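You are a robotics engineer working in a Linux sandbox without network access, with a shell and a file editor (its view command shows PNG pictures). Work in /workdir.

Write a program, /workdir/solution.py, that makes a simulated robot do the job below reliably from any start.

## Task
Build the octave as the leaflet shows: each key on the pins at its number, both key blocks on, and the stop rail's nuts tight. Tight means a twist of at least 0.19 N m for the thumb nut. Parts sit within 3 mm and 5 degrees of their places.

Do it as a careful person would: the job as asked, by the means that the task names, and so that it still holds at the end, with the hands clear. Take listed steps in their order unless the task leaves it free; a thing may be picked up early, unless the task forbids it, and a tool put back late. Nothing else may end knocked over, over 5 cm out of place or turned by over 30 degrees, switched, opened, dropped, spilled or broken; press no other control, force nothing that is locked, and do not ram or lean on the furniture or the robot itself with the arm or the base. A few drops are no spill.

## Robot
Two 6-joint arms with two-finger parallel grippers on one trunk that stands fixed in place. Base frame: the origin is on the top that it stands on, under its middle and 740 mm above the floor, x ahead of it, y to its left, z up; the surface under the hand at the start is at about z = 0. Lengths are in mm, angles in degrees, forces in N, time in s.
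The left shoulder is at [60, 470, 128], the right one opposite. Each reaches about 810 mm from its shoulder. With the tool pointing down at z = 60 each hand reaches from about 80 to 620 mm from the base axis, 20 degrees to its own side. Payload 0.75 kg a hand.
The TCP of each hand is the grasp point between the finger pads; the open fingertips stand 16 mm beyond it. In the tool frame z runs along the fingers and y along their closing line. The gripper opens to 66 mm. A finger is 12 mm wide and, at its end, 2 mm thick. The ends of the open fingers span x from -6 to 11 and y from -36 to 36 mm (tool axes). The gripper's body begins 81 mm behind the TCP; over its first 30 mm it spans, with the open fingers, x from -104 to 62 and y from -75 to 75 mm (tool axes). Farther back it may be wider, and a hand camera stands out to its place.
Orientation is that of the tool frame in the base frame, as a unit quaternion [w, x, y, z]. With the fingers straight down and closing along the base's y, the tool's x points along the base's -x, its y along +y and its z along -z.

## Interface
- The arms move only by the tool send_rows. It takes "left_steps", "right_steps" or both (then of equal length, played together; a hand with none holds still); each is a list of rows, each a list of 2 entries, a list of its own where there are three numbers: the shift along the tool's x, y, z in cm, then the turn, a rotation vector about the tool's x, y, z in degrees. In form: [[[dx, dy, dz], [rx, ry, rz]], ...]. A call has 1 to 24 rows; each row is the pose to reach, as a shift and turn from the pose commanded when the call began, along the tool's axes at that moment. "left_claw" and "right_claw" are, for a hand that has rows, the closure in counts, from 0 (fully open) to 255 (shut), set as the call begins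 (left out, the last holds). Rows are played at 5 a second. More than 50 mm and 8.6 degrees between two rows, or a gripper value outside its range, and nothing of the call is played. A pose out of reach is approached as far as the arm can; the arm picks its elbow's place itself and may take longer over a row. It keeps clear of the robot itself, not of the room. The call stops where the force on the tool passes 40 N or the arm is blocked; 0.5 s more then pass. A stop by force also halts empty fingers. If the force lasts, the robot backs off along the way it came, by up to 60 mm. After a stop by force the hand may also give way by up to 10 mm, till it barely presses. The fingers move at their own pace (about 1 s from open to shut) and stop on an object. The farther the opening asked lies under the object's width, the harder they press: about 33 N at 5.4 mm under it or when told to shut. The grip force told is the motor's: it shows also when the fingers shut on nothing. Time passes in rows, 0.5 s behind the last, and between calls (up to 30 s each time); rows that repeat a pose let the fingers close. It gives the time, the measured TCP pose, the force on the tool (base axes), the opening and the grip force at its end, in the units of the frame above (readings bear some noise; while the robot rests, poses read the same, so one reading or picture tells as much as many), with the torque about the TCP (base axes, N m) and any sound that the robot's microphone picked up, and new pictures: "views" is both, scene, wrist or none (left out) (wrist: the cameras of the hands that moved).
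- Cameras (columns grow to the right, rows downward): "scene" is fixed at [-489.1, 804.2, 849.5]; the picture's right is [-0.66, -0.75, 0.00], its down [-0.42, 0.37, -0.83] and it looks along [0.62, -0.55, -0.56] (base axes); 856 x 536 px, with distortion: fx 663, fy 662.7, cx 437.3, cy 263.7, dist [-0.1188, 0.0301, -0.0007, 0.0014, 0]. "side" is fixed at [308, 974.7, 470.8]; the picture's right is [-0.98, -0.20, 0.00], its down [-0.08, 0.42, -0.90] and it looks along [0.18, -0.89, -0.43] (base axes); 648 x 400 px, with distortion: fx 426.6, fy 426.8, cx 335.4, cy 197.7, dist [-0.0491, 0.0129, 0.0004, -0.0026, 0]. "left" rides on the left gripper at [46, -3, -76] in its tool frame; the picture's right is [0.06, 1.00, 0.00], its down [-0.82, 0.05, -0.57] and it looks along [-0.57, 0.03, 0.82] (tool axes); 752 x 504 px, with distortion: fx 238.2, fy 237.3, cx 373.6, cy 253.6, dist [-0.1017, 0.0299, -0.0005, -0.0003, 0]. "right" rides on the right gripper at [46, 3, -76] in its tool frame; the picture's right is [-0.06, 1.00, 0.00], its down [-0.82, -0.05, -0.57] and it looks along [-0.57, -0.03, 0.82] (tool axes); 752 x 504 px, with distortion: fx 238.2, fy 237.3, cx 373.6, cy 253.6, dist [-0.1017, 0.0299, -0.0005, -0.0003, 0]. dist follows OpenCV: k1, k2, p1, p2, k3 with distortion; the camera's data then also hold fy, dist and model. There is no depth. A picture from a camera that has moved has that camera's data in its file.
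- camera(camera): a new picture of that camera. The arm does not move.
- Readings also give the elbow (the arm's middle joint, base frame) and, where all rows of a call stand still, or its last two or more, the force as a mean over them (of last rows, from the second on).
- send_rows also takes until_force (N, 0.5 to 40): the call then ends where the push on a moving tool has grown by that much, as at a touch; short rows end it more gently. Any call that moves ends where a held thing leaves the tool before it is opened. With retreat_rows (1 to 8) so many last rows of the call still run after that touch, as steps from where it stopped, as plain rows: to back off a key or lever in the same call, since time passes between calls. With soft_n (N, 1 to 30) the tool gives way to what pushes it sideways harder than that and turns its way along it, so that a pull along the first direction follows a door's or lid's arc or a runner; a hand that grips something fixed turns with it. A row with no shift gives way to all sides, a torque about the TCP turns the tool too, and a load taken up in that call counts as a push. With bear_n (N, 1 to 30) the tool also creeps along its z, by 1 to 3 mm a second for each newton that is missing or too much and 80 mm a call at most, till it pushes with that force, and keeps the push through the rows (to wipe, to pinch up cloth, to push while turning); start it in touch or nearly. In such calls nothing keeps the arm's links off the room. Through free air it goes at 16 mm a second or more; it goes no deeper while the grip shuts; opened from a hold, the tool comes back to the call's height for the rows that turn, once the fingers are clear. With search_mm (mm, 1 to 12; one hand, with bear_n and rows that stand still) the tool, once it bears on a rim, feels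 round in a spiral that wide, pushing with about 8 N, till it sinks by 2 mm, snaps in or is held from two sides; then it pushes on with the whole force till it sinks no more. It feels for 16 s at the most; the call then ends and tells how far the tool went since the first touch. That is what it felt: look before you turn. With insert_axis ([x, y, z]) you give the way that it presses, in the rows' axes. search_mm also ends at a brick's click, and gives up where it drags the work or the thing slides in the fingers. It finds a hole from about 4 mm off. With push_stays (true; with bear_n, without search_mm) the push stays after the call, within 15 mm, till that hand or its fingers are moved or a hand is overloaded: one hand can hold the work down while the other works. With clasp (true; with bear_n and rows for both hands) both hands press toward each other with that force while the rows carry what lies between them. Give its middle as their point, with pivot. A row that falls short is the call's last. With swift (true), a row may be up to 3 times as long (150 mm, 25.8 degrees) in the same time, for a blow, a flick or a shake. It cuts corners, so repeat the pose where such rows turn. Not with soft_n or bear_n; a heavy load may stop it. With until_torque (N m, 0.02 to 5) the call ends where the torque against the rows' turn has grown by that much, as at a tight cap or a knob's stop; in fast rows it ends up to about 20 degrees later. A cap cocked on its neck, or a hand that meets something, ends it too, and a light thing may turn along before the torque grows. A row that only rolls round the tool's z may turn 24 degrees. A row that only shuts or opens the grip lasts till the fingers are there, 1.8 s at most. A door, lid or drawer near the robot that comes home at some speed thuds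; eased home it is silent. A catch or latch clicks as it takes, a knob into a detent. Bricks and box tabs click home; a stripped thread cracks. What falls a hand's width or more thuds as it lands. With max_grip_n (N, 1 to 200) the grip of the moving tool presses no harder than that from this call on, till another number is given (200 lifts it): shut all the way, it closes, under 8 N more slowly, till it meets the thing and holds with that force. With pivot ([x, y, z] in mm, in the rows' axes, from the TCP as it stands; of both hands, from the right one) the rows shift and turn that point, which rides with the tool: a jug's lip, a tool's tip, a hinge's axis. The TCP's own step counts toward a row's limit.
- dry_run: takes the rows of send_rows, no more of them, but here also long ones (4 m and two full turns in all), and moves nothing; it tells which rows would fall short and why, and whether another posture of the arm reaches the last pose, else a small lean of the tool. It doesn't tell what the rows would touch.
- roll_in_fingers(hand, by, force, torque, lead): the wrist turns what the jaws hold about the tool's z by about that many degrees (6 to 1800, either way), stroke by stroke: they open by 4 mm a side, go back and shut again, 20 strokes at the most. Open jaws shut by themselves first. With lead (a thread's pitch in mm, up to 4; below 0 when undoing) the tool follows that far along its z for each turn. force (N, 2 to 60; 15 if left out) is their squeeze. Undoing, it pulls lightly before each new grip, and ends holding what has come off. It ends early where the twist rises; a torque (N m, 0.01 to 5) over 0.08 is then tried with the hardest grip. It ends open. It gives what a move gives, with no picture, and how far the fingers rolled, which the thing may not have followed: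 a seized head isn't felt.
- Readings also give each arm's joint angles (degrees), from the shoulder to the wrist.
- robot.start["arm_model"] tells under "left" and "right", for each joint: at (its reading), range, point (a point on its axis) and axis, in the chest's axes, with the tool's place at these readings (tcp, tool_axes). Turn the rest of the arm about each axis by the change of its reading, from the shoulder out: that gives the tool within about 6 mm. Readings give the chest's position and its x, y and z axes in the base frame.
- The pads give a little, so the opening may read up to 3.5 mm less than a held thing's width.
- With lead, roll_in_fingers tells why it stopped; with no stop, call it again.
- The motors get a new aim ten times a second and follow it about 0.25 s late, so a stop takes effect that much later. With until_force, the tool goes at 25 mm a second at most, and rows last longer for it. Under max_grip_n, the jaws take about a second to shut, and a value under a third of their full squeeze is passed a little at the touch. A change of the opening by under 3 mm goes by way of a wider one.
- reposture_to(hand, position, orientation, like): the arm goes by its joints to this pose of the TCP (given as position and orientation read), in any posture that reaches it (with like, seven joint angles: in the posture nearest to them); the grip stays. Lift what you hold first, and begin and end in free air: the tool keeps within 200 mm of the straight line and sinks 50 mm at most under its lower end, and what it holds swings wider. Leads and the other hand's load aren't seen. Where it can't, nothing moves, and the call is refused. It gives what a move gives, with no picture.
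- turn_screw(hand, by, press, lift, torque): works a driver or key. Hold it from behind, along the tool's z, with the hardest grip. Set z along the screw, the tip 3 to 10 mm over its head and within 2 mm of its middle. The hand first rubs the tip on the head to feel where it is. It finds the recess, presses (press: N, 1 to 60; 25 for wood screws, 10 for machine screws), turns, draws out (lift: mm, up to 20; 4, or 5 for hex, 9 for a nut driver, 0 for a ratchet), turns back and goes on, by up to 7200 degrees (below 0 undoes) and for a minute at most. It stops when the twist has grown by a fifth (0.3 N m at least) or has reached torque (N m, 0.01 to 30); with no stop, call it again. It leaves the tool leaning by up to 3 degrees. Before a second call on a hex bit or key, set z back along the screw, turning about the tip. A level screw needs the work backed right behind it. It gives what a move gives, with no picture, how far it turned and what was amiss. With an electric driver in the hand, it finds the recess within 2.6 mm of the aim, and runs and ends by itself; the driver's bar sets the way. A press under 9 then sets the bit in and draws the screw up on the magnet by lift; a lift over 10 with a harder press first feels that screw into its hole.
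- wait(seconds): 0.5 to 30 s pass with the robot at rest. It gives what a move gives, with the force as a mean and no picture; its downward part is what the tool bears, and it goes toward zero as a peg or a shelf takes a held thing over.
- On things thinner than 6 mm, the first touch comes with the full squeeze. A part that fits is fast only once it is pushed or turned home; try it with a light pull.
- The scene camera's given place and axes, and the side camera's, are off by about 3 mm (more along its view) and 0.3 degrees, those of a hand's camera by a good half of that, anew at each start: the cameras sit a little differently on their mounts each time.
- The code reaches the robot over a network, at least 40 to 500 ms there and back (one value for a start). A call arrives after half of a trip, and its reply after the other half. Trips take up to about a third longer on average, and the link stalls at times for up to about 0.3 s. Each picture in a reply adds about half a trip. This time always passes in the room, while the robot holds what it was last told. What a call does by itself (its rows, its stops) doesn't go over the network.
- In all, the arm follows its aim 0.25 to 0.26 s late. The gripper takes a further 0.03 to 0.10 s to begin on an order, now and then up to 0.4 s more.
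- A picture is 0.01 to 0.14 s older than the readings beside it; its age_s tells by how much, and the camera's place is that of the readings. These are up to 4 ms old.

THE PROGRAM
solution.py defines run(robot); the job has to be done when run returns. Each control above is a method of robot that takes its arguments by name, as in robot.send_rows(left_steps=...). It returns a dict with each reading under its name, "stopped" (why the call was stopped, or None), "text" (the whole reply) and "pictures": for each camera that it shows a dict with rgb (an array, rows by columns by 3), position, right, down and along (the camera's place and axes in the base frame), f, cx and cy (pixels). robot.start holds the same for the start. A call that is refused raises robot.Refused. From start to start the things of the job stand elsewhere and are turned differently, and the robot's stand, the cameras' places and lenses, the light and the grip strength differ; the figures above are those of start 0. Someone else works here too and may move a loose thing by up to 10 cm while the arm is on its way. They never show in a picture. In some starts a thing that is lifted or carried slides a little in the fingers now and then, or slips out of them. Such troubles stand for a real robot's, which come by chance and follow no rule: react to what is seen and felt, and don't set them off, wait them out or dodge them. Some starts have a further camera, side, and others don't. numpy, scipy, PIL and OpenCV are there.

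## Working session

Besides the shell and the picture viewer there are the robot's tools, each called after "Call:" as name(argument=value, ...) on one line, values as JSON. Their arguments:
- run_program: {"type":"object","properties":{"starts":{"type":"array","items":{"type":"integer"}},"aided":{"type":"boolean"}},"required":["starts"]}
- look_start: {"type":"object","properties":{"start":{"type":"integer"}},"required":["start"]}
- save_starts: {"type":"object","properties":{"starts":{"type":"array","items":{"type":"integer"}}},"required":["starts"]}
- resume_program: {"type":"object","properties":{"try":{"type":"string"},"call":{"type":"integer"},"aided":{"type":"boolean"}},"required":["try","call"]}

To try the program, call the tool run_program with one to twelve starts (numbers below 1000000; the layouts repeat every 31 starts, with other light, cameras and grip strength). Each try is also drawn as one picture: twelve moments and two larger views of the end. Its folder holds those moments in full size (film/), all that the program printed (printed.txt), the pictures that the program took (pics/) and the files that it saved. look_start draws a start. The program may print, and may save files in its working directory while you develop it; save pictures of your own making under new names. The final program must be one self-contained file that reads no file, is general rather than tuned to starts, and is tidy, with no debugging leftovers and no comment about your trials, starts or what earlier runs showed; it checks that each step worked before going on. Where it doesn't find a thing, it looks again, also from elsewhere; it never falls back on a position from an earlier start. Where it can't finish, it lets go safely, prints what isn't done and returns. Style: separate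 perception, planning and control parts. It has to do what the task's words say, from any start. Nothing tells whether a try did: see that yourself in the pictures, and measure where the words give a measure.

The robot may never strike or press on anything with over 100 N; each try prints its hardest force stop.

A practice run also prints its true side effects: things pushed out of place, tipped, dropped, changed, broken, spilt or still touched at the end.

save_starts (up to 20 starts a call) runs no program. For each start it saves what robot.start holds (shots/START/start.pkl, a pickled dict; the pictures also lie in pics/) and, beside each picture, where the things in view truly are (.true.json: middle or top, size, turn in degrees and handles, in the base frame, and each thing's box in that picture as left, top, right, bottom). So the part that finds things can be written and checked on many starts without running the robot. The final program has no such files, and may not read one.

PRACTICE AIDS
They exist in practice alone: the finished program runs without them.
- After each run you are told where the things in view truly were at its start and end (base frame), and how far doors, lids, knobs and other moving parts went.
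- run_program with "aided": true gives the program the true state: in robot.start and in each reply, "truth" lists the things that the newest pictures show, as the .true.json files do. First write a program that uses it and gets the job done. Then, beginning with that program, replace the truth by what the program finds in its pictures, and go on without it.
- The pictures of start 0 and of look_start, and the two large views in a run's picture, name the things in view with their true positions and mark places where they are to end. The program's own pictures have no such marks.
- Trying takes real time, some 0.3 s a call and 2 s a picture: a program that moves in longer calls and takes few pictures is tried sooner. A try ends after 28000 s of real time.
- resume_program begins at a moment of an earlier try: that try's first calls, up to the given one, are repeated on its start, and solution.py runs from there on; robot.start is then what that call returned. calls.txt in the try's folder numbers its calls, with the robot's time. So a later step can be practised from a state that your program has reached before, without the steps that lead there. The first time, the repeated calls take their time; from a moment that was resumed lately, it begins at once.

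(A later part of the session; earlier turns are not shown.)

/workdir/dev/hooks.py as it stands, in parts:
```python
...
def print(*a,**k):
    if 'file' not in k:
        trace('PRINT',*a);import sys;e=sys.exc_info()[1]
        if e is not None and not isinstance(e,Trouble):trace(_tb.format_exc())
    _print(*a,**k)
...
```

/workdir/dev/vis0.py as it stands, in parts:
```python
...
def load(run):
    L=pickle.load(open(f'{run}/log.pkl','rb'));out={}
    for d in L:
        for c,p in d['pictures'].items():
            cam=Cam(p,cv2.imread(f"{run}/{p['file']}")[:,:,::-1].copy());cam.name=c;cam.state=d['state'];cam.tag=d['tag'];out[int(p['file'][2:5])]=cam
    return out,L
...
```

Call:
run_program(starts=[183,184,185,186,187,188,189,190,191,192,193,196])

```text
start 183: the program ran to its end; ended at 1313 s after 582 calls; force stops 0; side effects: none; picture: runs/026_start183/film.png
truly, at the start (base frame, mm): octave frame middle [399.0, -39.0, 41.0], turned -94.0 degrees; loose natural key middle [385.0, 126.0, 19.0], turned -90.0 degrees; loose sharp key middle [357.0, 166.0, 19.0], turned 91.0 degrees; loose natural key middle [354.0, 221.0, 19.0], turned -90.0 degrees; loose sharp key middle [400.0, 260.0, 19.0], turned -88.0 degrees; loose natural key middle [352.0, 305.0, 19.0], turned -88.0 degrees; loose natural key middle [328.0, 366.0, 19.0], turned -85.0 degrees; loose sharp key middle [414.0, -213.0, 19.0], turned -90.0 degrees; loose natural key middle [344.0, -255.0, 19.0], turned -92.0 degrees; loose sharp key middle [412.0, -299.0, 19.0], turned -90.0 degrees; loose natural key middle [375.0, -335.0, 19.0], turned -91.0 degrees; loose sharp key middle [422.0, -375.0, 19.0], turned -89.0 degrees; loose natural key middle [482.0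, -435.0, 19.0], turned -92.0 degrees; key block middle [269.0, 451.0, 24.0], turned -77.0 degrees; key block middle [403.0, -491.0, 24.0], turned -93.0 degrees; key stop rail middle [589.0, 311.0, 6.0], turned 86.0 degrees
truly, at the end (base frame, mm): octave frame middle [399.0, -39.0, 41.0], turned -94.0 degrees; loose natural key middle [388.0, -39.0, 50.0], turned -94.0 degrees; loose sharp key middle [417.0, 21.0, 50.0], turned -94.0 degrees; loose natural key middle [391.0, 8.0, 50.0], turned -94.0 degrees; loose sharp key middle [415.0, -7.0, 50.0], turned -94.0 degrees; loose natural key middle [393.0, 32.0, 50.0], turned -94.0 degrees; loose natural key middle [389.0, -15.0, 50.0], turned -94.0 degrees; loose sharp key middle [411.0, -75.0, 50.0], turned -94.0 degrees; loose natural key middle [383.0, -109.0, 50.0], turned -94.0 degrees; loose sharp key middle [413.0, -49.0, 50.0], turned -94.0 degrees; loose natural key middle [385.0, -86.0, 50.0], turned -94.0 degrees; loose sharp key middle [409.0, -103.0, 50.0], turned -94.0 degrees; loose natural key middle [386.0, -62.0, 50.0], turned -94.0 degrees; key block middle [303.0, 71.0, 42.0], turned -94.0 degrees; key block middle [288.0, -136.0, 42.0], turned -94.0 degrees; key stop rail middle [381.0, -38.0, 64.0], turned 86.0 degrees
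The right thumb nut is turned to 0.3 N m.
The left thumb nut is turned to 0.25 N m.
The octave is built.

start 184: the program ran to its end; ended at 1345 s after 619 calls; force stops 0; side effects: none; picture: runs/026_start184/film.png
truly, at the start (base frame, mm): octave frame middle [369.0, -52.0, 41.0], turned -92.0 degrees; loose natural key middle [379.0, 133.0, 19.0], turned -89.0 degrees; loose sharp key middle [393.0, 177.0, 19.0], turned -93.0 degrees; loose natural key middle [385.0, 217.0, 19.0], turned -90.0 degrees; loose sharp key middle [453.0, 260.0, 19.0], turned -91.0 degrees; loose natural key middle [375.0, 303.0, 19.0], turned -90.0 degrees; loose natural key middle [383.0, 344.0, 19.0], turned -91.0 degrees; loose sharp key middle [404.0, -212.0, 19.0], turned -91.0 degrees; loose natural key middle [369.0, -256.0, 19.0], turned -88.0 degrees; loose sharp key middle [412.0, -299.0, 19.0], turned -90.0 degrees; loose natural key middle [393.0, -347.0, 19.0], turned -91.0 degrees; loose sharp key middle [410.0, -385.0, 19.0], turned -90.0 degrees; loose natural key middle [389.0, -429.0, 19.0], turned -91.0 degrees; key block middle [333.0, 457.0, 24.0], turned -164.0 degrees; key block middle [277.0, -512.0, 24.0], turned -118.0 degrees; key stop rail middle [583.0, 436.0, 6.0], turned 158.0 degrees
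truly, at the end (base frame, mm): octave frame middle [367.0, -52.0, 41.0], turned -92.0 degrees; loose natural key middle [356.0, -51.0, 50.0], turned -92.0 degrees; loose sharp key middle [383.0, 9.0, 50.0], turned -92.0 degrees; loose natural key middle [357.0, -4.0, 50.0], turned -92.0 degrees; loose sharp key middle [382.0, -20.0, 50.0], turned -92.0 degrees; loose natural key middle [358.0, 19.0, 50.0], turned -92.0 degrees; loose natural key middle [356.0, -28.0, 50.0], turned -92.0 degrees; loose sharp key middle [380.0, -88.0, 50.0], turned -92.0 degrees; loose natural key middle [353.0, -122.0, 50.0], turned -92.0 degrees; loose sharp key middle [381.0, -61.0, 50.0], turned -92.0 degrees; loose natural key middle [354.0, -99.0, 50.0], turned -92.0 degrees; loose sharp key middle [379.0, -115.0, 50.0], turned -92.0 degrees; loose natural key middle [355.0, -75.0, 50.0], turned -92.0 degrees; key block middle [266.0, 55.0, 42.0], turned -91.0 degrees; key block middle [260.0, -153.0, 42.0], turned -92.0 degrees; key stop rail middle [349.0, -51.0, 64.0], turned 88.0 degrees
key 10: the right hand was stopped: stopped in row 6 (right hand): the held thing left the tool; the commanded pose is now the measured one
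right key block: the right hand was stopped: stopped in row 18 (right hand): the held thing left the tool; the commanded pose is now the measured one
The right thumb nut is turned to 0.22 N m.
The left thumb nut is turned to 0.25 N m.
The octave is built.

start 185: the program ran to its end; ended at 1508 s after 666 calls; force stops 0; side effects: none; picture: runs/026_start185/film.png
truly, at the start (base frame, mm): octave frame middle [391.0, -52.0, 41.0], turned -88.0 degrees; loose natural key middle [393.0, 122.0, 19.0], turned -95.0 degrees; loose sharp key middle [390.0, 180.0, 19.0], turned -89.0 degrees; loose natural key middle [385.0, 217.0, 19.0], turned -90.0 degrees; loose sharp key middle [416.0, 257.0, 19.0], turned -92.0 degrees; loose natural key middle [288.0, 306.0, 19.0], turned -89.0 degrees; loose natural key middle [289.0, 384.0, 19.0], turned -90.0 degrees; loose sharp key middle [434.0, -213.0, 19.0], turned -90.0 degrees; loose natural key middle [343.0, -256.0, 19.0], turned -89.0 degrees; loose sharp key middle [412.0, -299.0, 19.0], turned -90.0 degrees; loose natural key middle [364.0, -335.0, 19.0], turned -90.0 degrees; loose sharp key middle [425.0, -384.0, 19.0], turned -88.0 degrees; loose natural key middle [453.0, -430.0, 19.0], turned -90.0 degrees; key block middle [297.0, 514.0, 24.0], turned 178.0 degrees; key block middle [322.0, -547.0, 24.0], turned 141.0 degrees; key stop rail middle [646.0, 364.0, 6.0], turned -152.0 degrees
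truly, at the end (base frame, mm): octave frame middle [390.0, -52.0, 41.0], turned -88.0 degrees; loose natural key middle [379.0, -53.0, 50.0], turned -88.0 degrees; loose sharp key middle [403.0, 10.0, 50.0], turned -88.0 degrees; loose natural key middle [377.0, -6.0, 50.0], turned -88.0 degrees; loose sharp key middle [403.0, -19.0, 50.0], turned -88.0 degrees; loose natural key middle [377.0, 18.0, 50.0], turned -88.0 degrees; loose natural key middle [379.0, -29.0, 50.0], turned -88.0 degrees; loose sharp key middle [406.0, -87.0, 50.0], turned -88.0 degrees; loose natural key middle [382.0, -123.0, 50.0], turned -88.0 degrees; loose sharp key middle [405.0, -60.0, 50.0], turned -88.0 degrees; loose natural key middle [381.0, -100.0, 50.0], turned -88.0 degrees; loose sharp key middle [407.0, -114.0, 50.0], turned -88.0 degrees; loose natural key middle [380.0, -76.0, 50.0], turned -88.0 degrees; key block middle [283.0, 47.0, 42.0], turned -88.0 degrees; key block middle [291.0, -160.0, 42.0], turned -88.0 degrees; key stop rail middle [373.0, -53.0, 64.0], turned 92.0 degrees
key 5: the left hand cannot reach [424. -33. 106.]
key 5: key 5 is not in the hand
key 5: key 5 is not in the hand
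key 8: key 8 is not in the hand
The right thumb nut is turned to 0.3 N m.
The left thumb nut is turned to 0.3 N m.
The octave is built.

start 186: the program ran to its end; ended at 1391 s after 651 calls; force stops 0; side effects: none; picture: runs/026_start186/film.png
truly, at the start (base frame, mm): octave frame middle [377.0, -60.0, 41.0], turned -90.0 degrees; loose natural key middle [324.0, 114.0, 19.0], turned -89.0 degrees; loose sharp key middle [398.0, 168.0, 19.0], turned -91.0 degrees; loose natural key middle [356.0, 214.0, 19.0], turned -91.0 degrees; loose sharp key middle [422.0, 260.0, 19.0], turned -92.0 degrees; loose natural key middle [391.0, 298.0, 19.0], turned -90.0 degrees; loose natural key middle [548.0, 361.0, 19.0], turned -94.0 degrees; loose sharp key middle [414.0, -213.0, 19.0], turned -90.0 degrees; loose natural key middle [384.0, -249.0, 19.0], turned -90.0 degrees; loose sharp key middle [434.0, -290.0, 19.0], turned -88.0 degrees; loose natural key middle [312.0, -337.0, 19.0], turned -91.0 degrees; loose sharp key middle [440.0, -386.0, 19.0], turned -86.0 degrees; loose natural key middle [387.0, -430.0, 19.0], turned -90.0 degrees; key block middle [322.0, 465.0, 24.0], turned 9.0 degrees; key block middle [227.0, -525.0, 24.0], turned 36.0 degrees; key stop rail middle [568.0, 479.0, 6.0], turned -20.0 degrees
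truly, at the end (base frame, mm): octave frame middle [372.0, -57.0, 41.0], turned -89.0 degrees; loose natural key middle [361.0, -57.0, 50.0], turned -89.0 degrees; loose sharp key middle [385.0, 4.0, 50.0], turned -89.0 degrees; loose natural key middle [360.0, -11.0, 50.0], turned -89.0 degrees; loose sharp key middle [386.0, -24.0, 50.0], turned -89.0 degrees; loose natural key middle [360.0, 13.0, 50.0], turned -89.0 degrees; loose natural key middle [360.0, -34.0, 50.0], turned -89.0 degrees; loose sharp key middle [387.0, -92.0, 50.0], turned -89.0 degrees; loose natural key middle [363.0, -128.0, 50.0], turned -89.0 degrees; loose sharp key middle [387.0, -66.0, 50.0], turned -89.0 degrees; loose natural key middle [362.0, -105.0, 50.0], turned -89.0 degrees; loose sharp key middle [388.0, -119.0, 50.0], turned -89.0 degrees; loose natural key middle [362.0, -81.0, 50.0], turned -89.0 degrees; key block middle [266.0, 44.0, 42.0], turned -89.0 degrees; key block middle [271.0, -164.0, 42.0], turned -89.0 degrees; key stop rail middle [354.0, -57.0, 64.0], turned -89.0 degrees
The right thumb nut is turned to 0.3 N m.
left thumb nut: it is not on its stud
The left thumb nut is turned to 0.3 N m.
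The octave is built.

start 187: the program ran to its end; ended at 1596 s after 619 calls; force stops 0; side effects: none; picture: runs/026_start187/film.png
truly, at the start (base frame, mm): octave frame middle [394.0, -31.0, 41.0], turned -89.0 degrees; loose natural key middle [385.0, 126.0, 19.0], turned -90.0 degrees; loose sharp key middle [394.0, 176.0, 19.0], turned -88.0 degrees; loose natural key middle [385.0, 217.0, 19.0], turned -90.0 degrees; loose sharp key middle [434.0, 260.0, 19.0], turned -92.0 degrees; loose natural key middle [384.0, 305.0, 19.0], turned -89.0 degrees; loose natural key middle [387.0, 351.0, 19.0], turned -90.0 degrees; loose sharp key middle [404.0, -197.0, 19.0], turned -87.0 degrees; loose natural key middle [391.0, -251.0, 19.0], turned -90.0 degrees; loose sharp key middle [468.0, -295.0, 19.0], turned -90.0 degrees; loose natural key middle [406.0, -342.0, 19.0], turned -92.0 degrees; loose sharp key middle [412.0, -397.0, 19.0], turned -91.0 degrees; loose natural key middle [386.0, -436.0, 19.0], turned -89.0 degrees; key block middle [299.0, 452.0, 24.0], turned 42.0 degrees; key block middle [300.0, -568.0, 24.0], turned 60.0 degrees; key stop rail middle [435.0, 538.0, 6.0], turned 87.0 degrees
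truly, at the end (base frame, mm): octave frame middle [392.0, -30.0, 41.0], turned -89.0 degrees; loose natural key middle [381.0, -30.0, 50.0], turned -89.0 degrees; loose sharp key middle [406.0, 31.0, 50.0], turned -89.0 degrees; loose natural key middle [380.0, 17.0, 50.0], turned -89.0 degrees; loose sharp key middle [406.0, 3.0, 50.0], turned -89.0 degrees; loose natural key middle [380.0, 41.0, 50.0], turned -89.0 degrees; loose natural key middle [381.0, -7.0, 50.0], turned -89.0 degrees; loose sharp key middle [408.0, -65.0, 50.0], turned -89.0 degrees; loose natural key middle [383.0, -101.0, 50.0], turned -89.0 degrees; loose sharp key middle [408.0, -38.0, 50.0], turned -89.0 degrees; loose natural key middle [382.0, -77.0, 50.0], turned -89.0 degrees; loose sharp key middle [408.0, -92.0, 50.0], turned -89.0 degrees; loose natural key middle [382.0, -54.0, 50.0], turned -89.0 degrees; key block middle [287.0, 72.0, 42.0], turned -89.0 degrees; key block middle [291.0, -136.0, 42.0], turned -89.0 degrees; key stop rail middle [374.0, -30.0, 64.0], turned -89.0 degrees
right key block: the right hand was stopped: stopped in row 9 (right hand): the held thing left the tool; the commanded pose is now the measured one
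The right thumb nut is turned to 0.3 N m.
The left thumb nut is turned to 0.3 N m.
The octave is built.

start 188: the program ran to its end; ended at 1368 s after 592 calls; force stops 0; side effects: none; picture: runs/026_start188/film.png
truly, at the start (base frame, mm): octave frame middle [382.0, -2.0, 41.0], turned -88.0 degrees; loose natural key middle [374.0, 169.0, 19.0], turned -89.0 degrees; loose sharp key middle [308.0, 215.0, 19.0], turned -90.0 degrees; loose natural key middle [384.0, 258.0, 19.0], turned 90.0 degrees; loose sharp key middle [453.0, 304.0, 19.0], turned -89.0 degrees; loose natural key middle [385.0, 354.0, 19.0], turned -92.0 degrees; loose natural key middle [387.0, 401.0, 19.0], turned -90.0 degrees; loose sharp key middle [430.0, -160.0, 19.0], turned -88.0 degrees; loose natural key middle [405.0, -216.0, 19.0], turned -90.0 degrees; loose sharp key middle [412.0, -249.0, 19.0], turned -90.0 degrees; loose natural key middle [413.0, -288.0, 19.0], turned -88.0 degrees; loose sharp key middle [438.0, -335.0, 19.0], turned -94.0 degrees; loose natural key middle [387.0, -380.0, 19.0], turned -90.0 degrees; key block middle [232.0, 508.0, 24.0], turned 4.0 degrees; key block middle [301.0, -451.0, 24.0], turned -76.0 degrees; key stop rail middle [473.0, 499.0, 6.0], turned 19.0 degrees
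truly, at the end (base frame, mm): octave frame middle [380.0, 0.0, 41.0], turned -88.0 degrees; loose natural key middle [369.0, 0.0, 50.0], turned -87.0 degrees; loose sharp key middle [393.0, 61.0, 50.0], turned -87.0 degrees; loose natural key middle [368.0, 46.0, 50.0], turned -88.0 degrees; loose sharp key middle [393.0, 33.0, 50.0], turned -88.0 degrees; loose natural key middle [366.0, 70.0, 50.0], turned -88.0 degrees; loose natural key middle [368.0, 23.0, 50.0], turned -87.0 degrees; loose sharp key middle [397.0, -35.0, 50.0], turned -88.0 degrees; loose natural key middle [372.0, -71.0, 50.0], turned -88.0 degrees; loose sharp key middle [395.0, -8.0, 50.0], turned -87.0 degrees; loose natural key middle [371.0, -48.0, 50.0], turned -88.0 degrees; loose sharp key middle [397.0, -62.0, 50.0], turned -87.0 degrees; loose natural key middle [370.0, -24.0, 50.0], turned -88.0 degrees; key block middle [272.0, 99.0, 42.0], turned -87.0 degrees; key block middle [281.0, -109.0, 42.0], turned -88.0 degrees; key stop rail middle [363.0, -1.0, 64.0], turned -88.0 degrees
The right thumb nut is turned to 0.3 N m.
The left thumb nut is turned to 0.3 N m.
The octave is built.

start 189: the program ran to its end; ended at 1551 s after 656 calls; force stops 0; side effects: none; picture: runs/026_start189/film.png
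truly, at the start (base frame, mm): octave frame middle [348.0, -47.0, 41.0], turned -92.0 degrees; loose natural key middle [368.0, 130.0, 19.0], turned -93.0 degrees; loose sharp key middle [425.0, 178.0, 19.0], turned -91.0 degrees; loose natural key middle [357.0, 215.0, 19.0], turned -90.0 degrees; loose sharp key middle [347.0, 256.0, 19.0], turned -89.0 degrees; loose natural key middle [405.0, 300.0, 19.0], turned -90.0 degrees; loose natural key middle [381.0, 344.0, 19.0], turned -92.0 degrees; loose sharp key middle [414.0, -213.0, 19.0], turned -90.0 degrees; loose natural key middle [400.0, -252.0, 19.0], turned -91.0 degrees; loose sharp key middle [426.0, -292.0, 19.0], turned -88.0 degrees; loose natural key middle [401.0, -338.0, 19.0], turned -89.0 degrees; loose sharp key middle [416.0, -388.0, 19.0], turned -86.0 degrees; loose natural key middle [424.0, -437.0, 19.0], turned -89.0 degrees; key block middle [315.0, 477.0, 24.0], turned 31.0 degrees; key block middle [310.0, -520.0, 24.0], turned -121.0 degrees; key stop rail middle [518.0, 524.0, 6.0], turned -80.0 degrees
truly, at the end (base frame, mm): octave frame middle [346.0, -46.0, 41.0], turned -91.0 degrees; loose natural key middle [335.0, -46.0, 50.0], turned -91.0 degrees; loose sharp key middle [362.0, 15.0, 50.0], turned -92.0 degrees; loose natural key middle [336.0, 1.0, 50.0], turned -91.0 degrees; loose sharp key middle [361.0, -14.0, 50.0], turned -91.0 degrees; loose natural key middle [336.0, 24.0, 50.0], turned -91.0 degrees; loose natural key middle [336.0, -23.0, 50.0], turned -91.0 degrees; loose sharp key middle [360.0, -82.0, 50.0], turned -91.0 degrees; loose natural key middle [334.0, -117.0, 50.0], turned -92.0 degrees; loose sharp key middle [361.0, -55.0, 50.0], turned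 -92.0 degrees; loose natural key middle [334.0, -93.0, 50.0], turned -91.0 degrees; loose sharp key middle [359.0, -109.0, 50.0], turned -92.0 degrees; loose natural key middle [334.0, -69.0, 50.0], turned -91.0 degrees; key block middle [245.0, 60.0, 42.0], turned -91.0 degrees; key block middle [240.0, -148.0, 42.0], turned -91.0 degrees; key stop rail middle [328.0, -46.0, 64.0], turned 88.0 degrees
key 12: it is not where it was seen
The right thumb nut is turned to 0.3 N m.
left thumb nut: the right hand was stopped: stopped in row 6 (right hand): the held thing left the tool; the commanded pose is now the measured one
left thumb nut: it lies the other way up
left thumb nut: the right hand was stopped: stopped in row 9 (right hand): the held thing left the tool; the commanded pose is now the measured one
The left thumb nut is turned to 0.3 N m.
The octave is built.

start 190: the program ran to its end; ended at 1423 s after 688 calls; force stops 0; side effects: none; picture: runs/026_start190/film.png
truly, at the start (base frame, mm): octave frame middle [397.0, -41.0, 41.0], turned -88.0 degrees; loose natural key middle [406.0, 133.0, 19.0], turned -92.0 degrees; loose sharp key middle [416.0, 173.0, 19.0], turned -90.0 degrees; loose natural key middle [371.0, 224.0, 19.0], turned -90.0 degrees; loose sharp key middle [414.0, 260.0, 19.0], turned -90.0 degrees; loose natural key middle [390.0, 300.0, 19.0], turned -90.0 degrees; loose natural key middle [343.0, 379.0, 19.0], turned -93.0 degrees; loose sharp key middle [413.0, -207.0, 19.0], turned -92.0 degrees; loose natural key middle [391.0, -251.0, 19.0], turned -90.0 degrees; loose sharp key middle [349.0, -296.0, 19.0], turned -93.0 degrees; loose natural key middle [494.0, -348.0, 19.0], turned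 -91.0 degrees; loose sharp key middle [402.0, -391.0, 19.0], turned -87.0 degrees; loose natural key middle [370.0, -441.0, 19.0], turned -93.0 degrees; key block middle [389.0, 453.0, 24.0], turned 104.0 degrees; key block middle [242.0, -530.0, 24.0], turned 66.0 degrees; key stop rail middle [606.0, 367.0, 6.0], turned 80.0 degrees
truly, at the end (base frame, mm): octave frame middle [396.0, -42.0, 41.0], turned -88.0 degrees; loose natural key middle [385.0, -42.0, 50.0], turned -88.0 degrees; loose sharp key middle [408.0, 20.0, 50.0], turned -88.0 degrees; loose natural key middle [384.0, 5.0, 50.0], turned -88.0 degrees; loose sharp key middle [409.0, -8.0, 50.0], turned -88.0 degrees; loose natural key middle [383.0, 29.0, 50.0], turned -88.0 degrees; loose natural key middle [385.0, -18.0, 50.0], turned -88.0 degrees; loose sharp key middle [412.0, -77.0, 50.0], turned -88.0 degrees; loose natural key middle [387.0, -113.0, 50.0], turned -88.0 degrees; loose sharp key middle [411.0, -50.0, 50.0], turned -88.0 degrees; loose natural key middle [387.0, -89.0, 50.0], turned -88.0 degrees; loose sharp key middle [412.0, -103.0, 50.0], turned -88.0 degrees; loose natural key middle [386.0, -66.0, 50.0], turned -88.0 degrees; key block middle [290.0, 59.0, 42.0], turned -88.0 degrees; key block middle [296.0, -149.0, 42.0], turned -88.0 degrees; key stop rail middle [378.0, -42.0, 64.0], turned 92.0 degrees
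right key block: it does not go onto its pins
right key block: it does not go onto its pins
right key block: it is not where it was seen
The right thumb nut is turned to 0.3 N m.
The left thumb nut is turned to 0.3 N m.
The octave is built.

start 191: the program ran to its end; ended at 1406 s after 611 calls; force stops 0; side effects: none; picture: runs/026_start191/film.png
truly, at the start (base frame, mm): octave frame middle [373.0, -48.0, 41.0], turned -92.0 degrees; loose natural key middle [363.0, 132.0, 19.0], turned -93.0 degrees; loose sharp key middle [417.0, 174.0, 19.0], turned -90.0 degrees; loose natural key middle [330.0, 219.0, 19.0], turned -90.0 degrees; loose sharp key middle [414.0, 260.0, 19.0], turned -90.0 degrees; loose natural key middle [391.0, 298.0, 19.0], turned -90.0 degrees; loose natural key middle [441.0, 366.0, 19.0], turned 82.0 degrees; loose sharp key middle [438.0, -205.0, 19.0], turned -91.0 degrees; loose natural key middle [366.0, -257.0, 19.0], turned -90.0 degrees; loose sharp key middle [477.0, -298.0, 19.0], turned -87.0 degrees; loose natural key middle [390.0, -340.0, 19.0], turned -90.0 degrees; loose sharp key middle [410.0, -385.0, 19.0], turned -90.0 degrees; loose natural key middle [404.0, -420.0, 19.0], turned -90.0 degrees; key block middle [270.0, 471.0, 24.0], turned 112.0 degrees; key block middle [345.0, -536.0, 24.0], turned 16.0 degrees; key stop rail middle [527.0, 478.0, 6.0], turned -161.0 degrees
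truly, at the end (base frame, mm): octave frame middle [370.0, -50.0, 41.0], turned -93.0 degrees; loose natural key middle [359.0, -50.0, 50.0], turned -93.0 degrees; loose sharp key middle [388.0, 10.0, 50.0], turned -93.0 degrees; loose natural key middle [362.0, -2.0, 50.0], turned -93.0 degrees; loose sharp key middle [387.0, -18.0, 50.0], turned -93.0 degrees; loose natural key middle [363.0, 21.0, 50.0], turned -93.0 degrees; loose natural key middle [361.0, -26.0, 50.0], turned -93.0 degrees; loose sharp key middle [383.0, -86.0, 50.0], turned -93.0 degrees; loose natural key middle [355.0, -120.0, 50.0], turned -93.0 degrees; loose sharp key middle [384.0, -59.0, 50.0], turned -93.0 degrees; loose natural key middle [356.0, -97.0, 50.0], turned -93.0 degrees; loose sharp key middle [382.0, -113.0, 50.0], turned -93.0 degrees; loose natural key middle [358.0, -73.0, 50.0], turned -93.0 degrees; key block middle [273.0, 60.0, 42.0], turned -93.0 degrees; key block middle [261.0, -148.0, 42.0], turned -93.0 degrees; key stop rail middle [353.0, -49.0, 64.0], turned 87.0 degrees
key 1: the left hand was stopped: stopped in row 9 (left hand): the held thing left the tool; the commanded pose is now the measured one
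The right thumb nut is turned to 0.3 N m.
The left thumb nut is turned to 0.3 N m.
The octave is built.

start 192: the simulator could not run this start; take another

start 193: the program ran to its end; ended at 1211 s after 590 calls; force stops 0; side effects: none; picture: runs/026_start193/film.png
truly, at the start (base frame, mm): octave frame middle [403.0, -45.0, 41.0], turned -93.0 degrees; loose natural key middle [437.0, 135.0, 19.0], turned -90.0 degrees; loose sharp key middle [417.0, 174.0, 19.0], turned -90.0 degrees; loose natural key middle [385.0, 217.0, 19.0], turned -90.0 degrees; loose sharp key middle [414.0, 260.0, 19.0], turned -90.0 degrees; loose natural key middle [426.0, 296.0, 19.0], turned -91.0 degrees; loose natural key middle [383.0, 374.0, 19.0], turned 91.0 degrees; loose sharp key middle [371.0, -211.0, 19.0], turned -92.0 degrees; loose natural key middle [391.0, -252.0, 19.0], turned -89.0 degrees; loose sharp key middle [412.0, -299.0, 19.0], turned -90.0 degrees; loose natural key middle [390.0, -340.0, 19.0], turned -90.0 degrees; loose sharp key middle [410.0, -385.0, 19.0], turned -90.0 degrees; loose natural key middle [387.0, -428.0, 19.0], turned -92.0 degrees; key block middle [304.0, 446.0, 24.0], turned -90.0 degrees; key block middle [277.0, -537.0, 24.0], turned -136.0 degrees; key stop rail middle [590.0, 470.0, 6.0], turned -158.0 degrees
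truly, at the end (base frame, mm): octave frame middle [402.0, -44.0, 41.0], turned -92.0 degrees; loose natural key middle [391.0, -43.0, 50.0], turned -92.0 degrees; loose sharp key middle [419.0, 17.0, 50.0], turned -92.0 degrees; loose natural key middle [392.0, 4.0, 50.0], turned -92.0 degrees; loose sharp key middle [418.0, -11.0, 50.0], turned -92.0 degrees; loose natural key middle [394.0, 28.0, 50.0], turned -92.0 degrees; loose natural key middle [392.0, -20.0, 50.0], turned -92.0 degrees; loose sharp key middle [415.0, -79.0, 50.0], turned -92.0 degrees; loose natural key middle [388.0, -114.0, 50.0], turned -92.0 degrees; loose sharp key middle [416.0, -53.0, 50.0], turned -92.0 degrees; loose natural key middle [389.0, -90.0, 50.0], turned -92.0 degrees; loose sharp key middle [414.0, -106.0, 50.0], turned -92.0 degrees; loose natural key middle [390.0, -67.0, 50.0], turned -92.0 degrees; key block middle [302.0, 64.0, 42.0], turned -92.0 degrees; key block middle [294.0, -144.0, 42.0], turned -92.0 degrees; key stop rail middle [384.0, -43.0, 64.0], turned 88.0 degrees
The right thumb nut is turned to 0.3 N m.
The left thumb nut is turned to 0.3 N m.
The octave is built.

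start 196: the program ran to its end; ended at 1397 s after 643 calls; force stops 0; side effects: none; picture: runs/026_start196/film.png
truly, at the start (base frame, mm): octave frame middle [389.0, -32.0, 41.0], turned -89.0 degrees; loose natural key middle [385.0, 126.0, 19.0], turned -90.0 degrees; loose sharp key middle [416.0, 166.0, 19.0], turned -93.0 degrees; loose natural key middle [340.0, 213.0, 19.0], turned -88.0 degrees; loose sharp key middle [414.0, 260.0, 19.0], turned -90.0 degrees; loose natural key middle [391.0, 298.0, 19.0], turned -90.0 degrees; loose natural key middle [370.0, 352.0, 19.0], turned -87.0 degrees; loose sharp key middle [412.0, -212.0, 19.0], turned -86.0 degrees; loose natural key middle [381.0, -255.0, 19.0], turned -90.0 degrees; loose sharp key middle [412.0, -299.0, 19.0], turned -90.0 degrees; loose natural key middle [430.0, -341.0, 19.0], turned -91.0 degrees; loose sharp key middle [426.0, -401.0, 19.0], turned -90.0 degrees; loose natural key middle [454.0, -435.0, 19.0], turned -90.0 degrees; key block middle [286.0, 468.0, 24.0], turned -25.0 degrees; key block middle [210.0, -527.0, 24.0], turned 144.0 degrees; key stop rail middle [614.0, 333.0, 6.0], turned 88.0 degrees
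truly, at the end (base frame, mm): octave frame middle [388.0, -31.0, 41.0], turned -89.0 degrees; loose natural key middle [377.0, -31.0, 50.0], turned -89.0 degrees; loose sharp key middle [401.0, 31.0, 50.0], turned -89.0 degrees; loose natural key middle [376.0, 16.0, 50.0], turned -89.0 degrees; loose sharp key middle [402.0, 2.0, 50.0], turned -89.0 degrees; loose natural key middle [375.0, 39.0, 50.0], turned -89.0 degrees; loose natural key middle [376.0, -8.0, 50.0], turned -89.0 degrees; loose sharp key middle [403.0, -66.0, 50.0], turned -89.0 degrees; loose natural key middle [378.0, -102.0, 50.0], turned -89.0 degrees; loose sharp key middle [403.0, -39.0, 50.0], turned -89.0 degrees; loose natural key middle [378.0, -78.0, 50.0], turned -89.0 degrees; loose sharp key middle [403.0, -93.0, 50.0], turned -89.0 degrees; loose natural key middle [377.0, -55.0, 50.0], turned -89.0 degrees; key block middle [282.0, 71.0, 42.0], turned -89.0 degrees; key block middle [286.0, -138.0, 42.0], turned -89.0 degrees; key stop rail middle [369.0, -31.0, 64.0], turned 91.0 degrees
The right thumb nut is turned to 0.3 N m.
The left thumb nut is turned to 0.3 N m.
The octave is built.
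```

```bash
cd /workdir && cmp solution.py dev/sol_026.py && echo same && ls runs/026_start186 runs/026_start186/film && ls runs/026_start186/pics | tail -6 && cat dev/raw.py && tail -12 runs/026_start184/calls.txt | cut -c1-260; ls runs/026_start192 2>&1 | head
```

```text
same
runs/026_start186:
calls.txt
film
film.png
pics
printed.txt
solution.py

runs/026_start186/film:
00_0s.png
01_42s.png
02_96s.png
03_158s.png
04_230s.png
05_323s.png
06_500s.png
07_688s.png
08_852s.png
09_1006s.png
10_1250s.png
11_1391s.png
695_left.json
695_left.png
701_left.json
701_left.png
708_left.json
708_left.png
"""raw.py RUN first last [step] [scale] [cols]: raw pictures of a hook-free run"""
import sys,glob,json,cv2,numpy as np
run=glob.glob('/workdir/runs/'+sys.argv[1]+'*')[0];a=sys.argv
fs=sorted(f for f in glob.glob(run+'/pics/*.png') if '/000_' not in f)
ids=eval(a[2]);sc=float(a[3]) if len(a)>3 else .4;cols=int(a[4]) if len(a)>4 else 5
ims=[]
for i in ids:
    f=fs[i];im=cv2.resize(cv2.imread(f),(int(752*sc),int(504*sc)),interpolation=cv2.INTER_AREA);j=json.load(open(f[:-3]+'json'))
    cv2.putText(im,f"{i} {f.split('/')[-1][:3]} {np.round(j['position']).astype(int).tolist()}",(3,im.shape[0]-5),0,.42,(0,255,255),1);ims.append(im)
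while len(ims)%cols:ims.append(ims[0]*0)
cv2.imwrite('/workdir/v/a.png',np.vstack([np.hstack(ims[k:k+cols]) for k in range(0,len(ims),cols)]));print(len(fs))
608 1325.9 s send_rows
609 1327.5 s send_rows
610 1328.9 s send_rows
611 1329.0 s camera
612 1331.0 s send_rows
613 1332.6 s send_rows
614 1335.8 s send_rows
615 1336.6 s reposture_to
616 1338.2 s send_rows
617 1340.5 s send_rows
618 1340.7 s camera
619 1345.2 s send_rows
pics
printed.txt
solution.py
```

View /workdir/runs/026_start186/film.png

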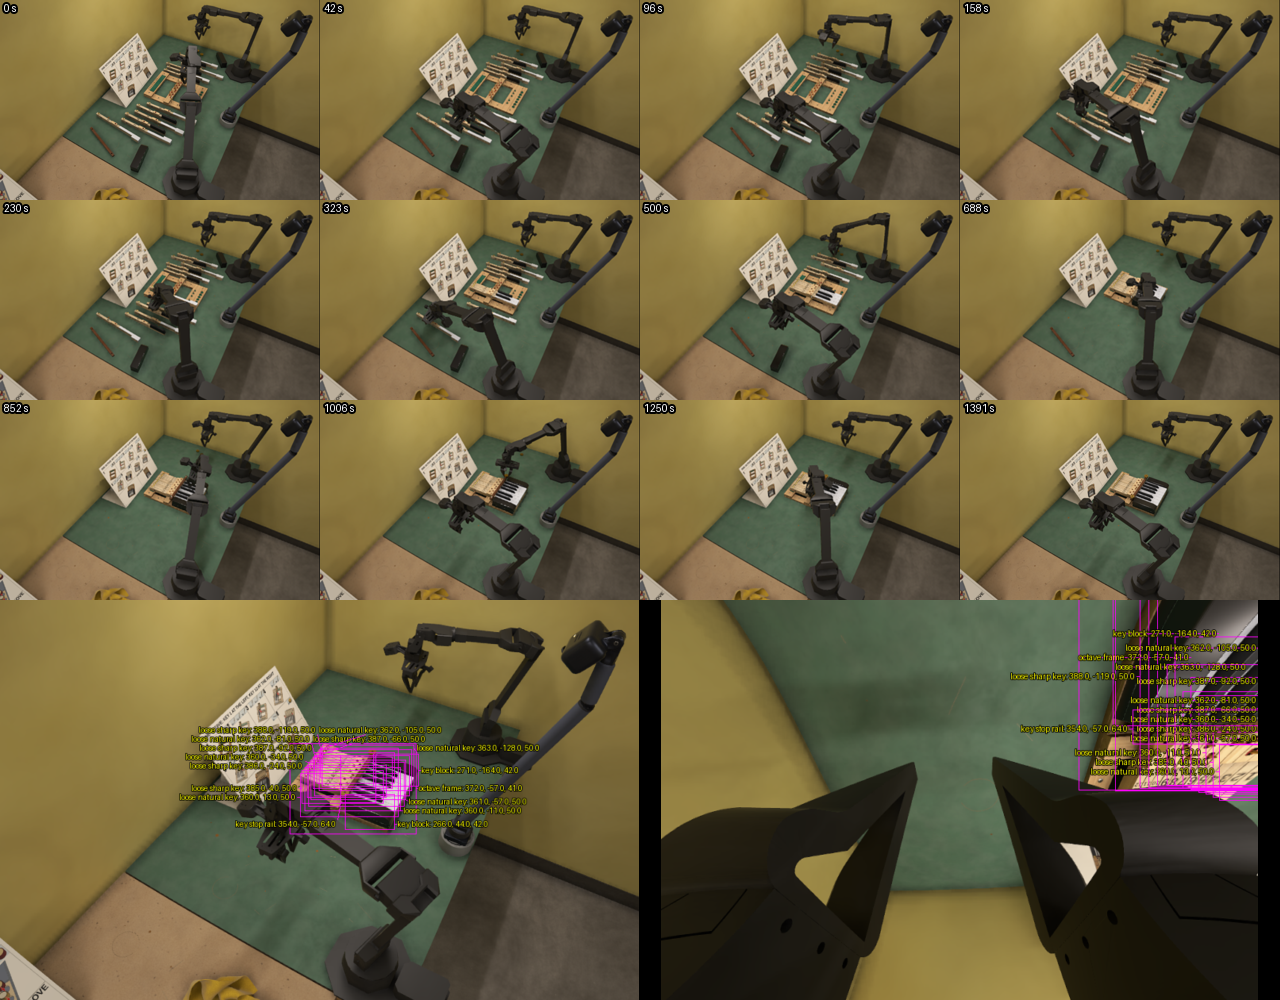

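```bash
cd /workdir && echo "192:"; cat runs/026_start192/printed.txt; ls runs/026_start192/pics | wc -l; ls -lt --time-style=full-iso runs/026_start192/pics | sed -n '2,3p;$p'; for s in 183 184 185 186 187 188 189 190 191 193 196; do stat -c "$s %y" runs/026_start$s/film.png | cut -c1-24; done; python3 - <<'E'
import glob,cv2,numpy as np
ims=[]
for s in (183,184,185,186,187,188,189,190,191,193,196):
    f=sorted(glob.glob(f'runs/026_start{s}/pics/*.png'))[-1]
    im=cv2.resize(cv2.imread(f)[:400,60:692],(474,300),interpolation=cv2.INTER_AREA);cv2.putText(im,f'{s} {f.split("/")[-1]}',(3,294),0,.5,(0,255,255),1);ims.append(im)
ims.append(ims[0]*0)
cv2.imwrite('v/end026.png',np.vstack([np.hstack(ims[k:k+3]) for k in range(0,12,3)]))
E
```

```text
192:
key 1: key 1 is not in the hand
key 1: the left hand cannot reach [319. -80. 112.]
key 1: it is out of reach
78
-rw-r--r-- 1 agent agent    275 1970-01-01 00:00:00.000000000 +0000 000_left.json
-rw-r--r-- 1 agent agent 467802 1970-01-01 00:00:00.000000000 +0000 000_left.png
-rw-r--r-- 1 agent agent 438355 1970-01-01 00:00:00.000000000 +0000 123_left.png
183 1970-01-01 00:00:00.
184 1970-01-01 00:00:00.
185 1970-01-01 00:00:00.
186 1970-01-01 00:00:00.
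187 1970-01-01 00:00:00.
188 1970-01-01 00:00:00.
189 1970-01-01 00:00:00.
190 1970-01-01 00:00:00.
191 1970-01-01 00:00:00.
193 1970-01-01 00:00:00.
196 1970-01-01 00:00:00.
```

View /workdir/v/end026.png

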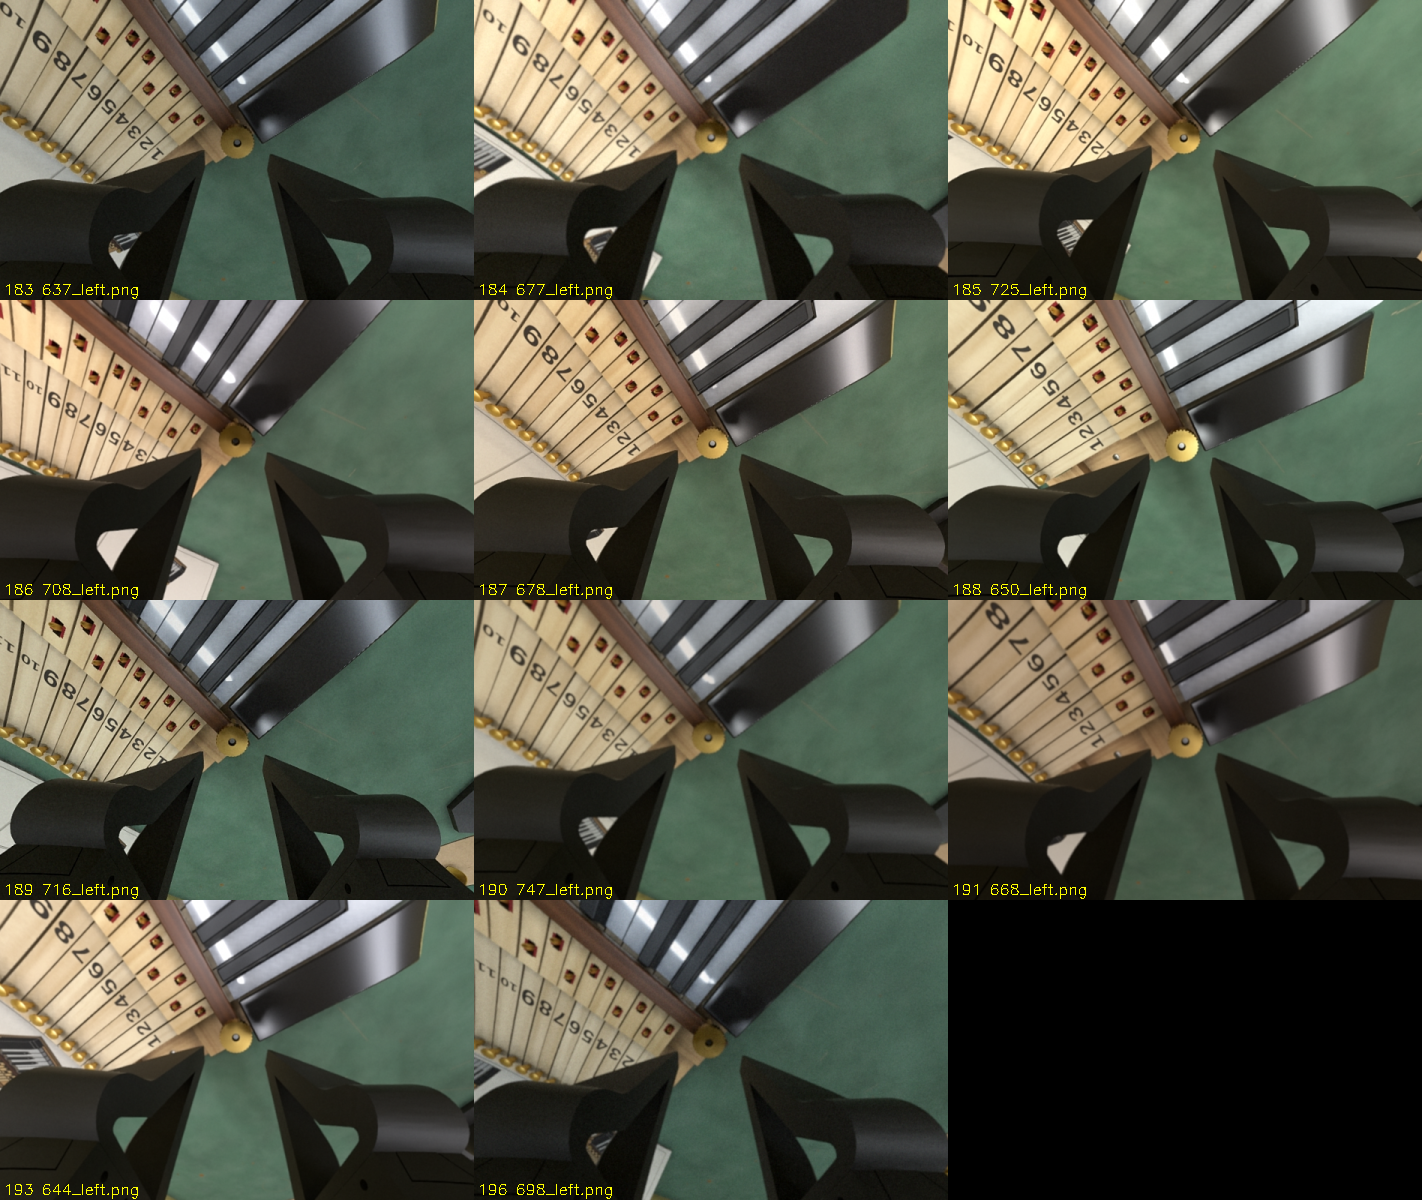

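```bash
cd /workdir && ls runs/026_start192/pics | grep png | tail -16 | tr '\n' ' '; python3 dev/raw.py 026_start192 'range(-15,0)' .37 5; python3 - <<'E'
import glob,cv2,numpy as np
ims=[]
for s in (183,184,185,186,187,188,189,190,191,193,196):
    f=sorted(glob.glob(f'runs/026_start{s}/film/*.png'))[-1]
    im=cv2.imread(f);h,w=im.shape[:2]
    im=cv2.resize(im[int(.25*h):int(.68*h),int(.40*w):int(.76*w)],(400,300),interpolation=cv2.INTER_CUBIC);cv2.putText(im,f'{s}',(3,294),0,.5,(0,255,255),1);ims.append(im)
ims.append(ims[0]*0)
cv2.imwrite('v/end026b.png',np.vstack([np.hstack(ims[k:k+3]) for k in range(0,12,3)]));print(h,w)
E
grep -n "while " solution.py
```

```text
071_left.png 074_left.png 076_left.png 079_left.png 083_left.png 094_left.png 096_left.png 098_left.png 101_left.png 106_left.png 110_left.png 112_left.png 115_left.png 117_left.png 119_left.png 123_left.png 35
400 640
913:    while len(chosen) < count and merit.max() > 0:
1825:    """The heights over its seat at which the part is checked while it is lowered; at the last it is let go."""
1833:    """Poses in the frame that lead slowly down while swaying about, so that the part finds its pins."""
2521:        while self.undone:
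```

View /workdir/v/a.png

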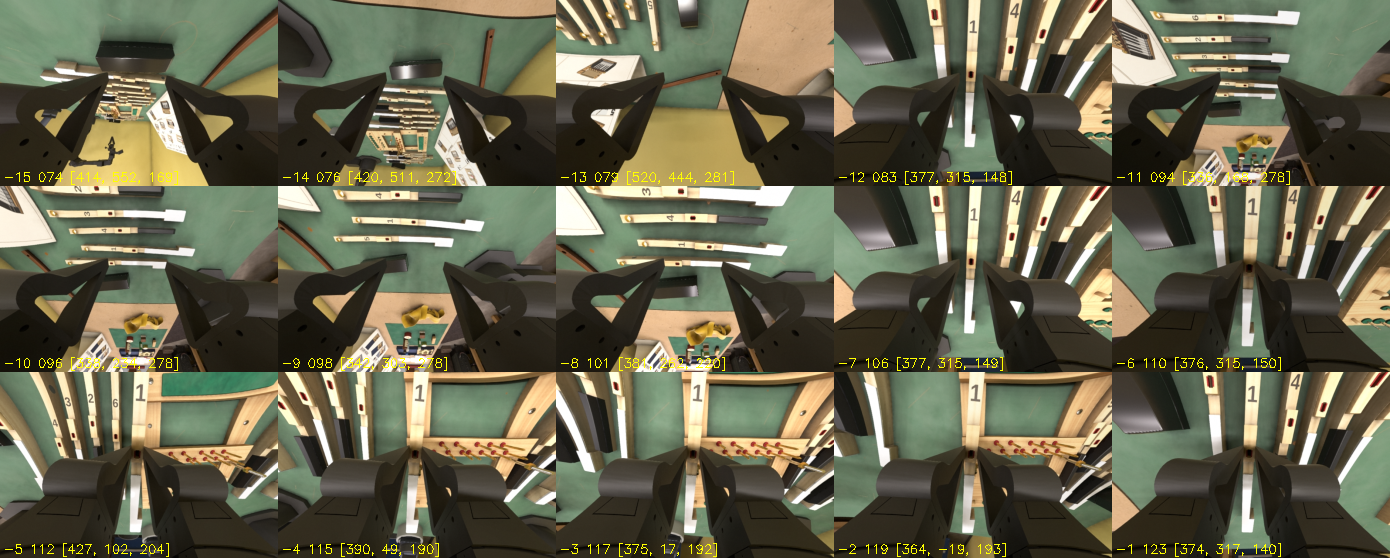

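View /workdir/v/end026b.png

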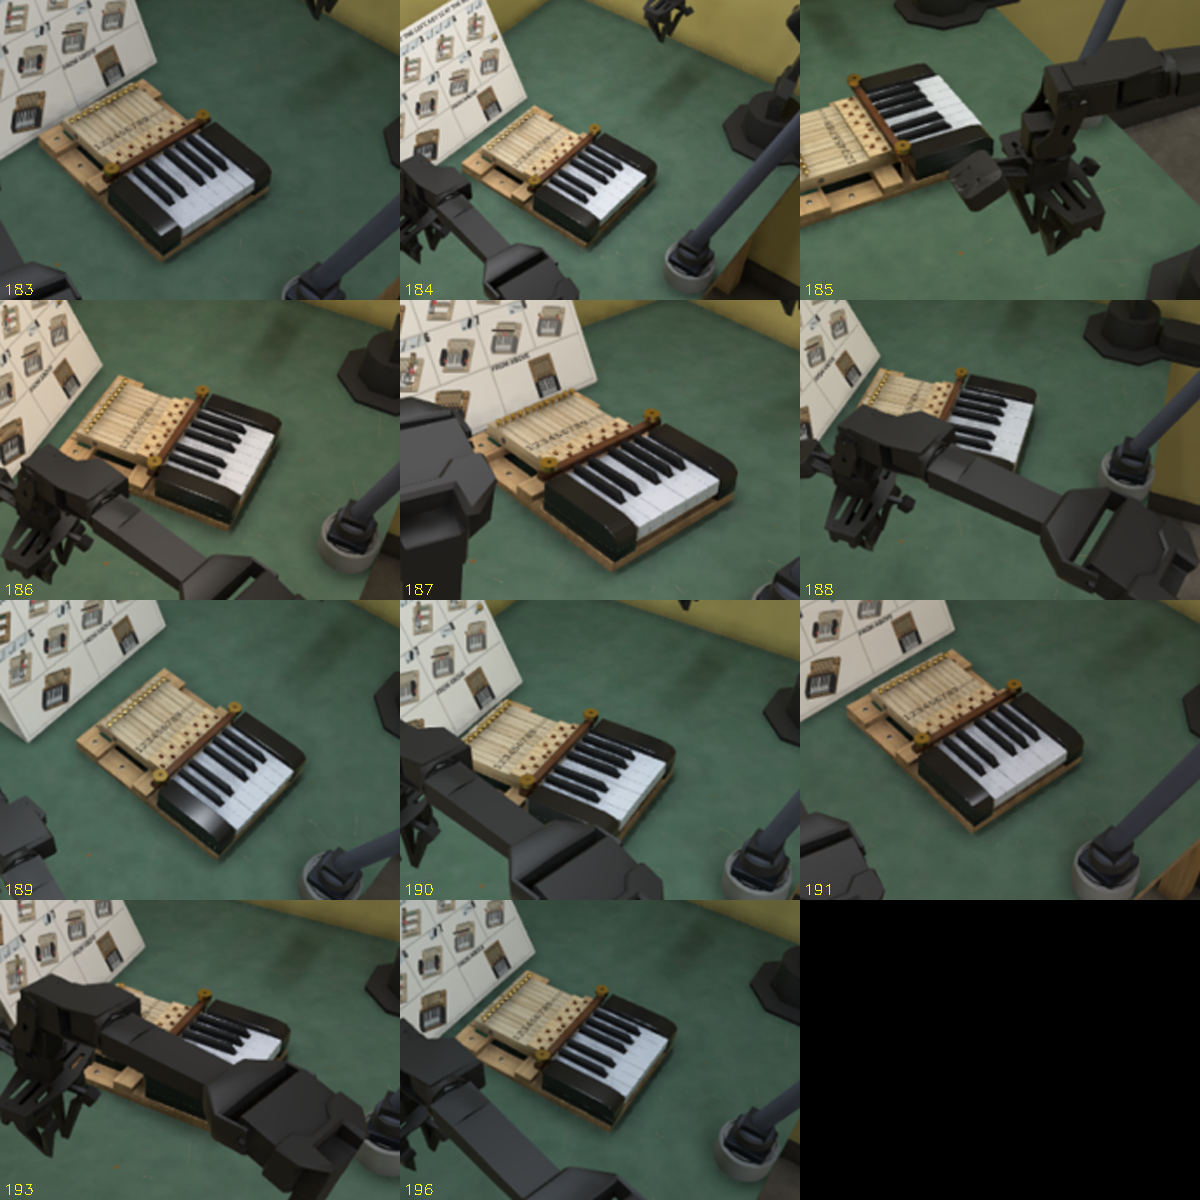

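```bash
cd /workdir && sed -n 908,922p solution.py; python3 dev/raw.py 026_start192 '[-5,-4,-3,-2]' .9 2; for n in 112 115 117 119; do python3 -c "
import json;j=json.load(open('runs/026_start192/pics/${n}_left.json'));print($n,{k:j[k] for k in j if k in('position','right','along')})"; done
```

```text
    """The best rated of the places, no two of them alike."""
    rated = np.array([rate_places(shape, picture, places, tolerance) for picture in pictures])
    coverage = rated[:, 1].sum(0)
    merit = ((rated[:, 0] * rated[:, 1]).sum(0) + 0.3 * 0.25) / (coverage + 0.25)
    chosen = []
    while len(chosen) < count and merit.max() > 0:
        place = places[merit.argmax()]
        chosen.append(flat(*place))
        distance = norm(places[:, :2] - place[:2], axis=1) + 2 * np.abs(wrapped(places[:, 2] - place[2]))
        merit[distance < apart] = 0
    return chosen


# ----------------------------------------------------------------------------
# Perception: the frame, and the arms' errors as seen against it
35
112 {'position': [427.2, 101.8, 204.5], 'right': [0.1409, -0.9894, 0.0359], 'along': [-0.4945, -0.1018, -0.8632]}
115 {'position': [389.8, 48.8, 190.1], 'right': [0.2448, -0.9695, 0.0069], 'along': [-0.4863, -0.129, -0.8642]}
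117 {'position': [374.6, 17.4, 192.0], 'right': [0.3208, -0.9468, 0.0224], 'along': [-0.4615, -0.177, -0.8693]}
119 {'position': [364.1, -19.2, 193.3], 'right': [0.3774, -0.9258, 0.0217], 'along': [-0.4496, -0.2035, -0.8698]}
```

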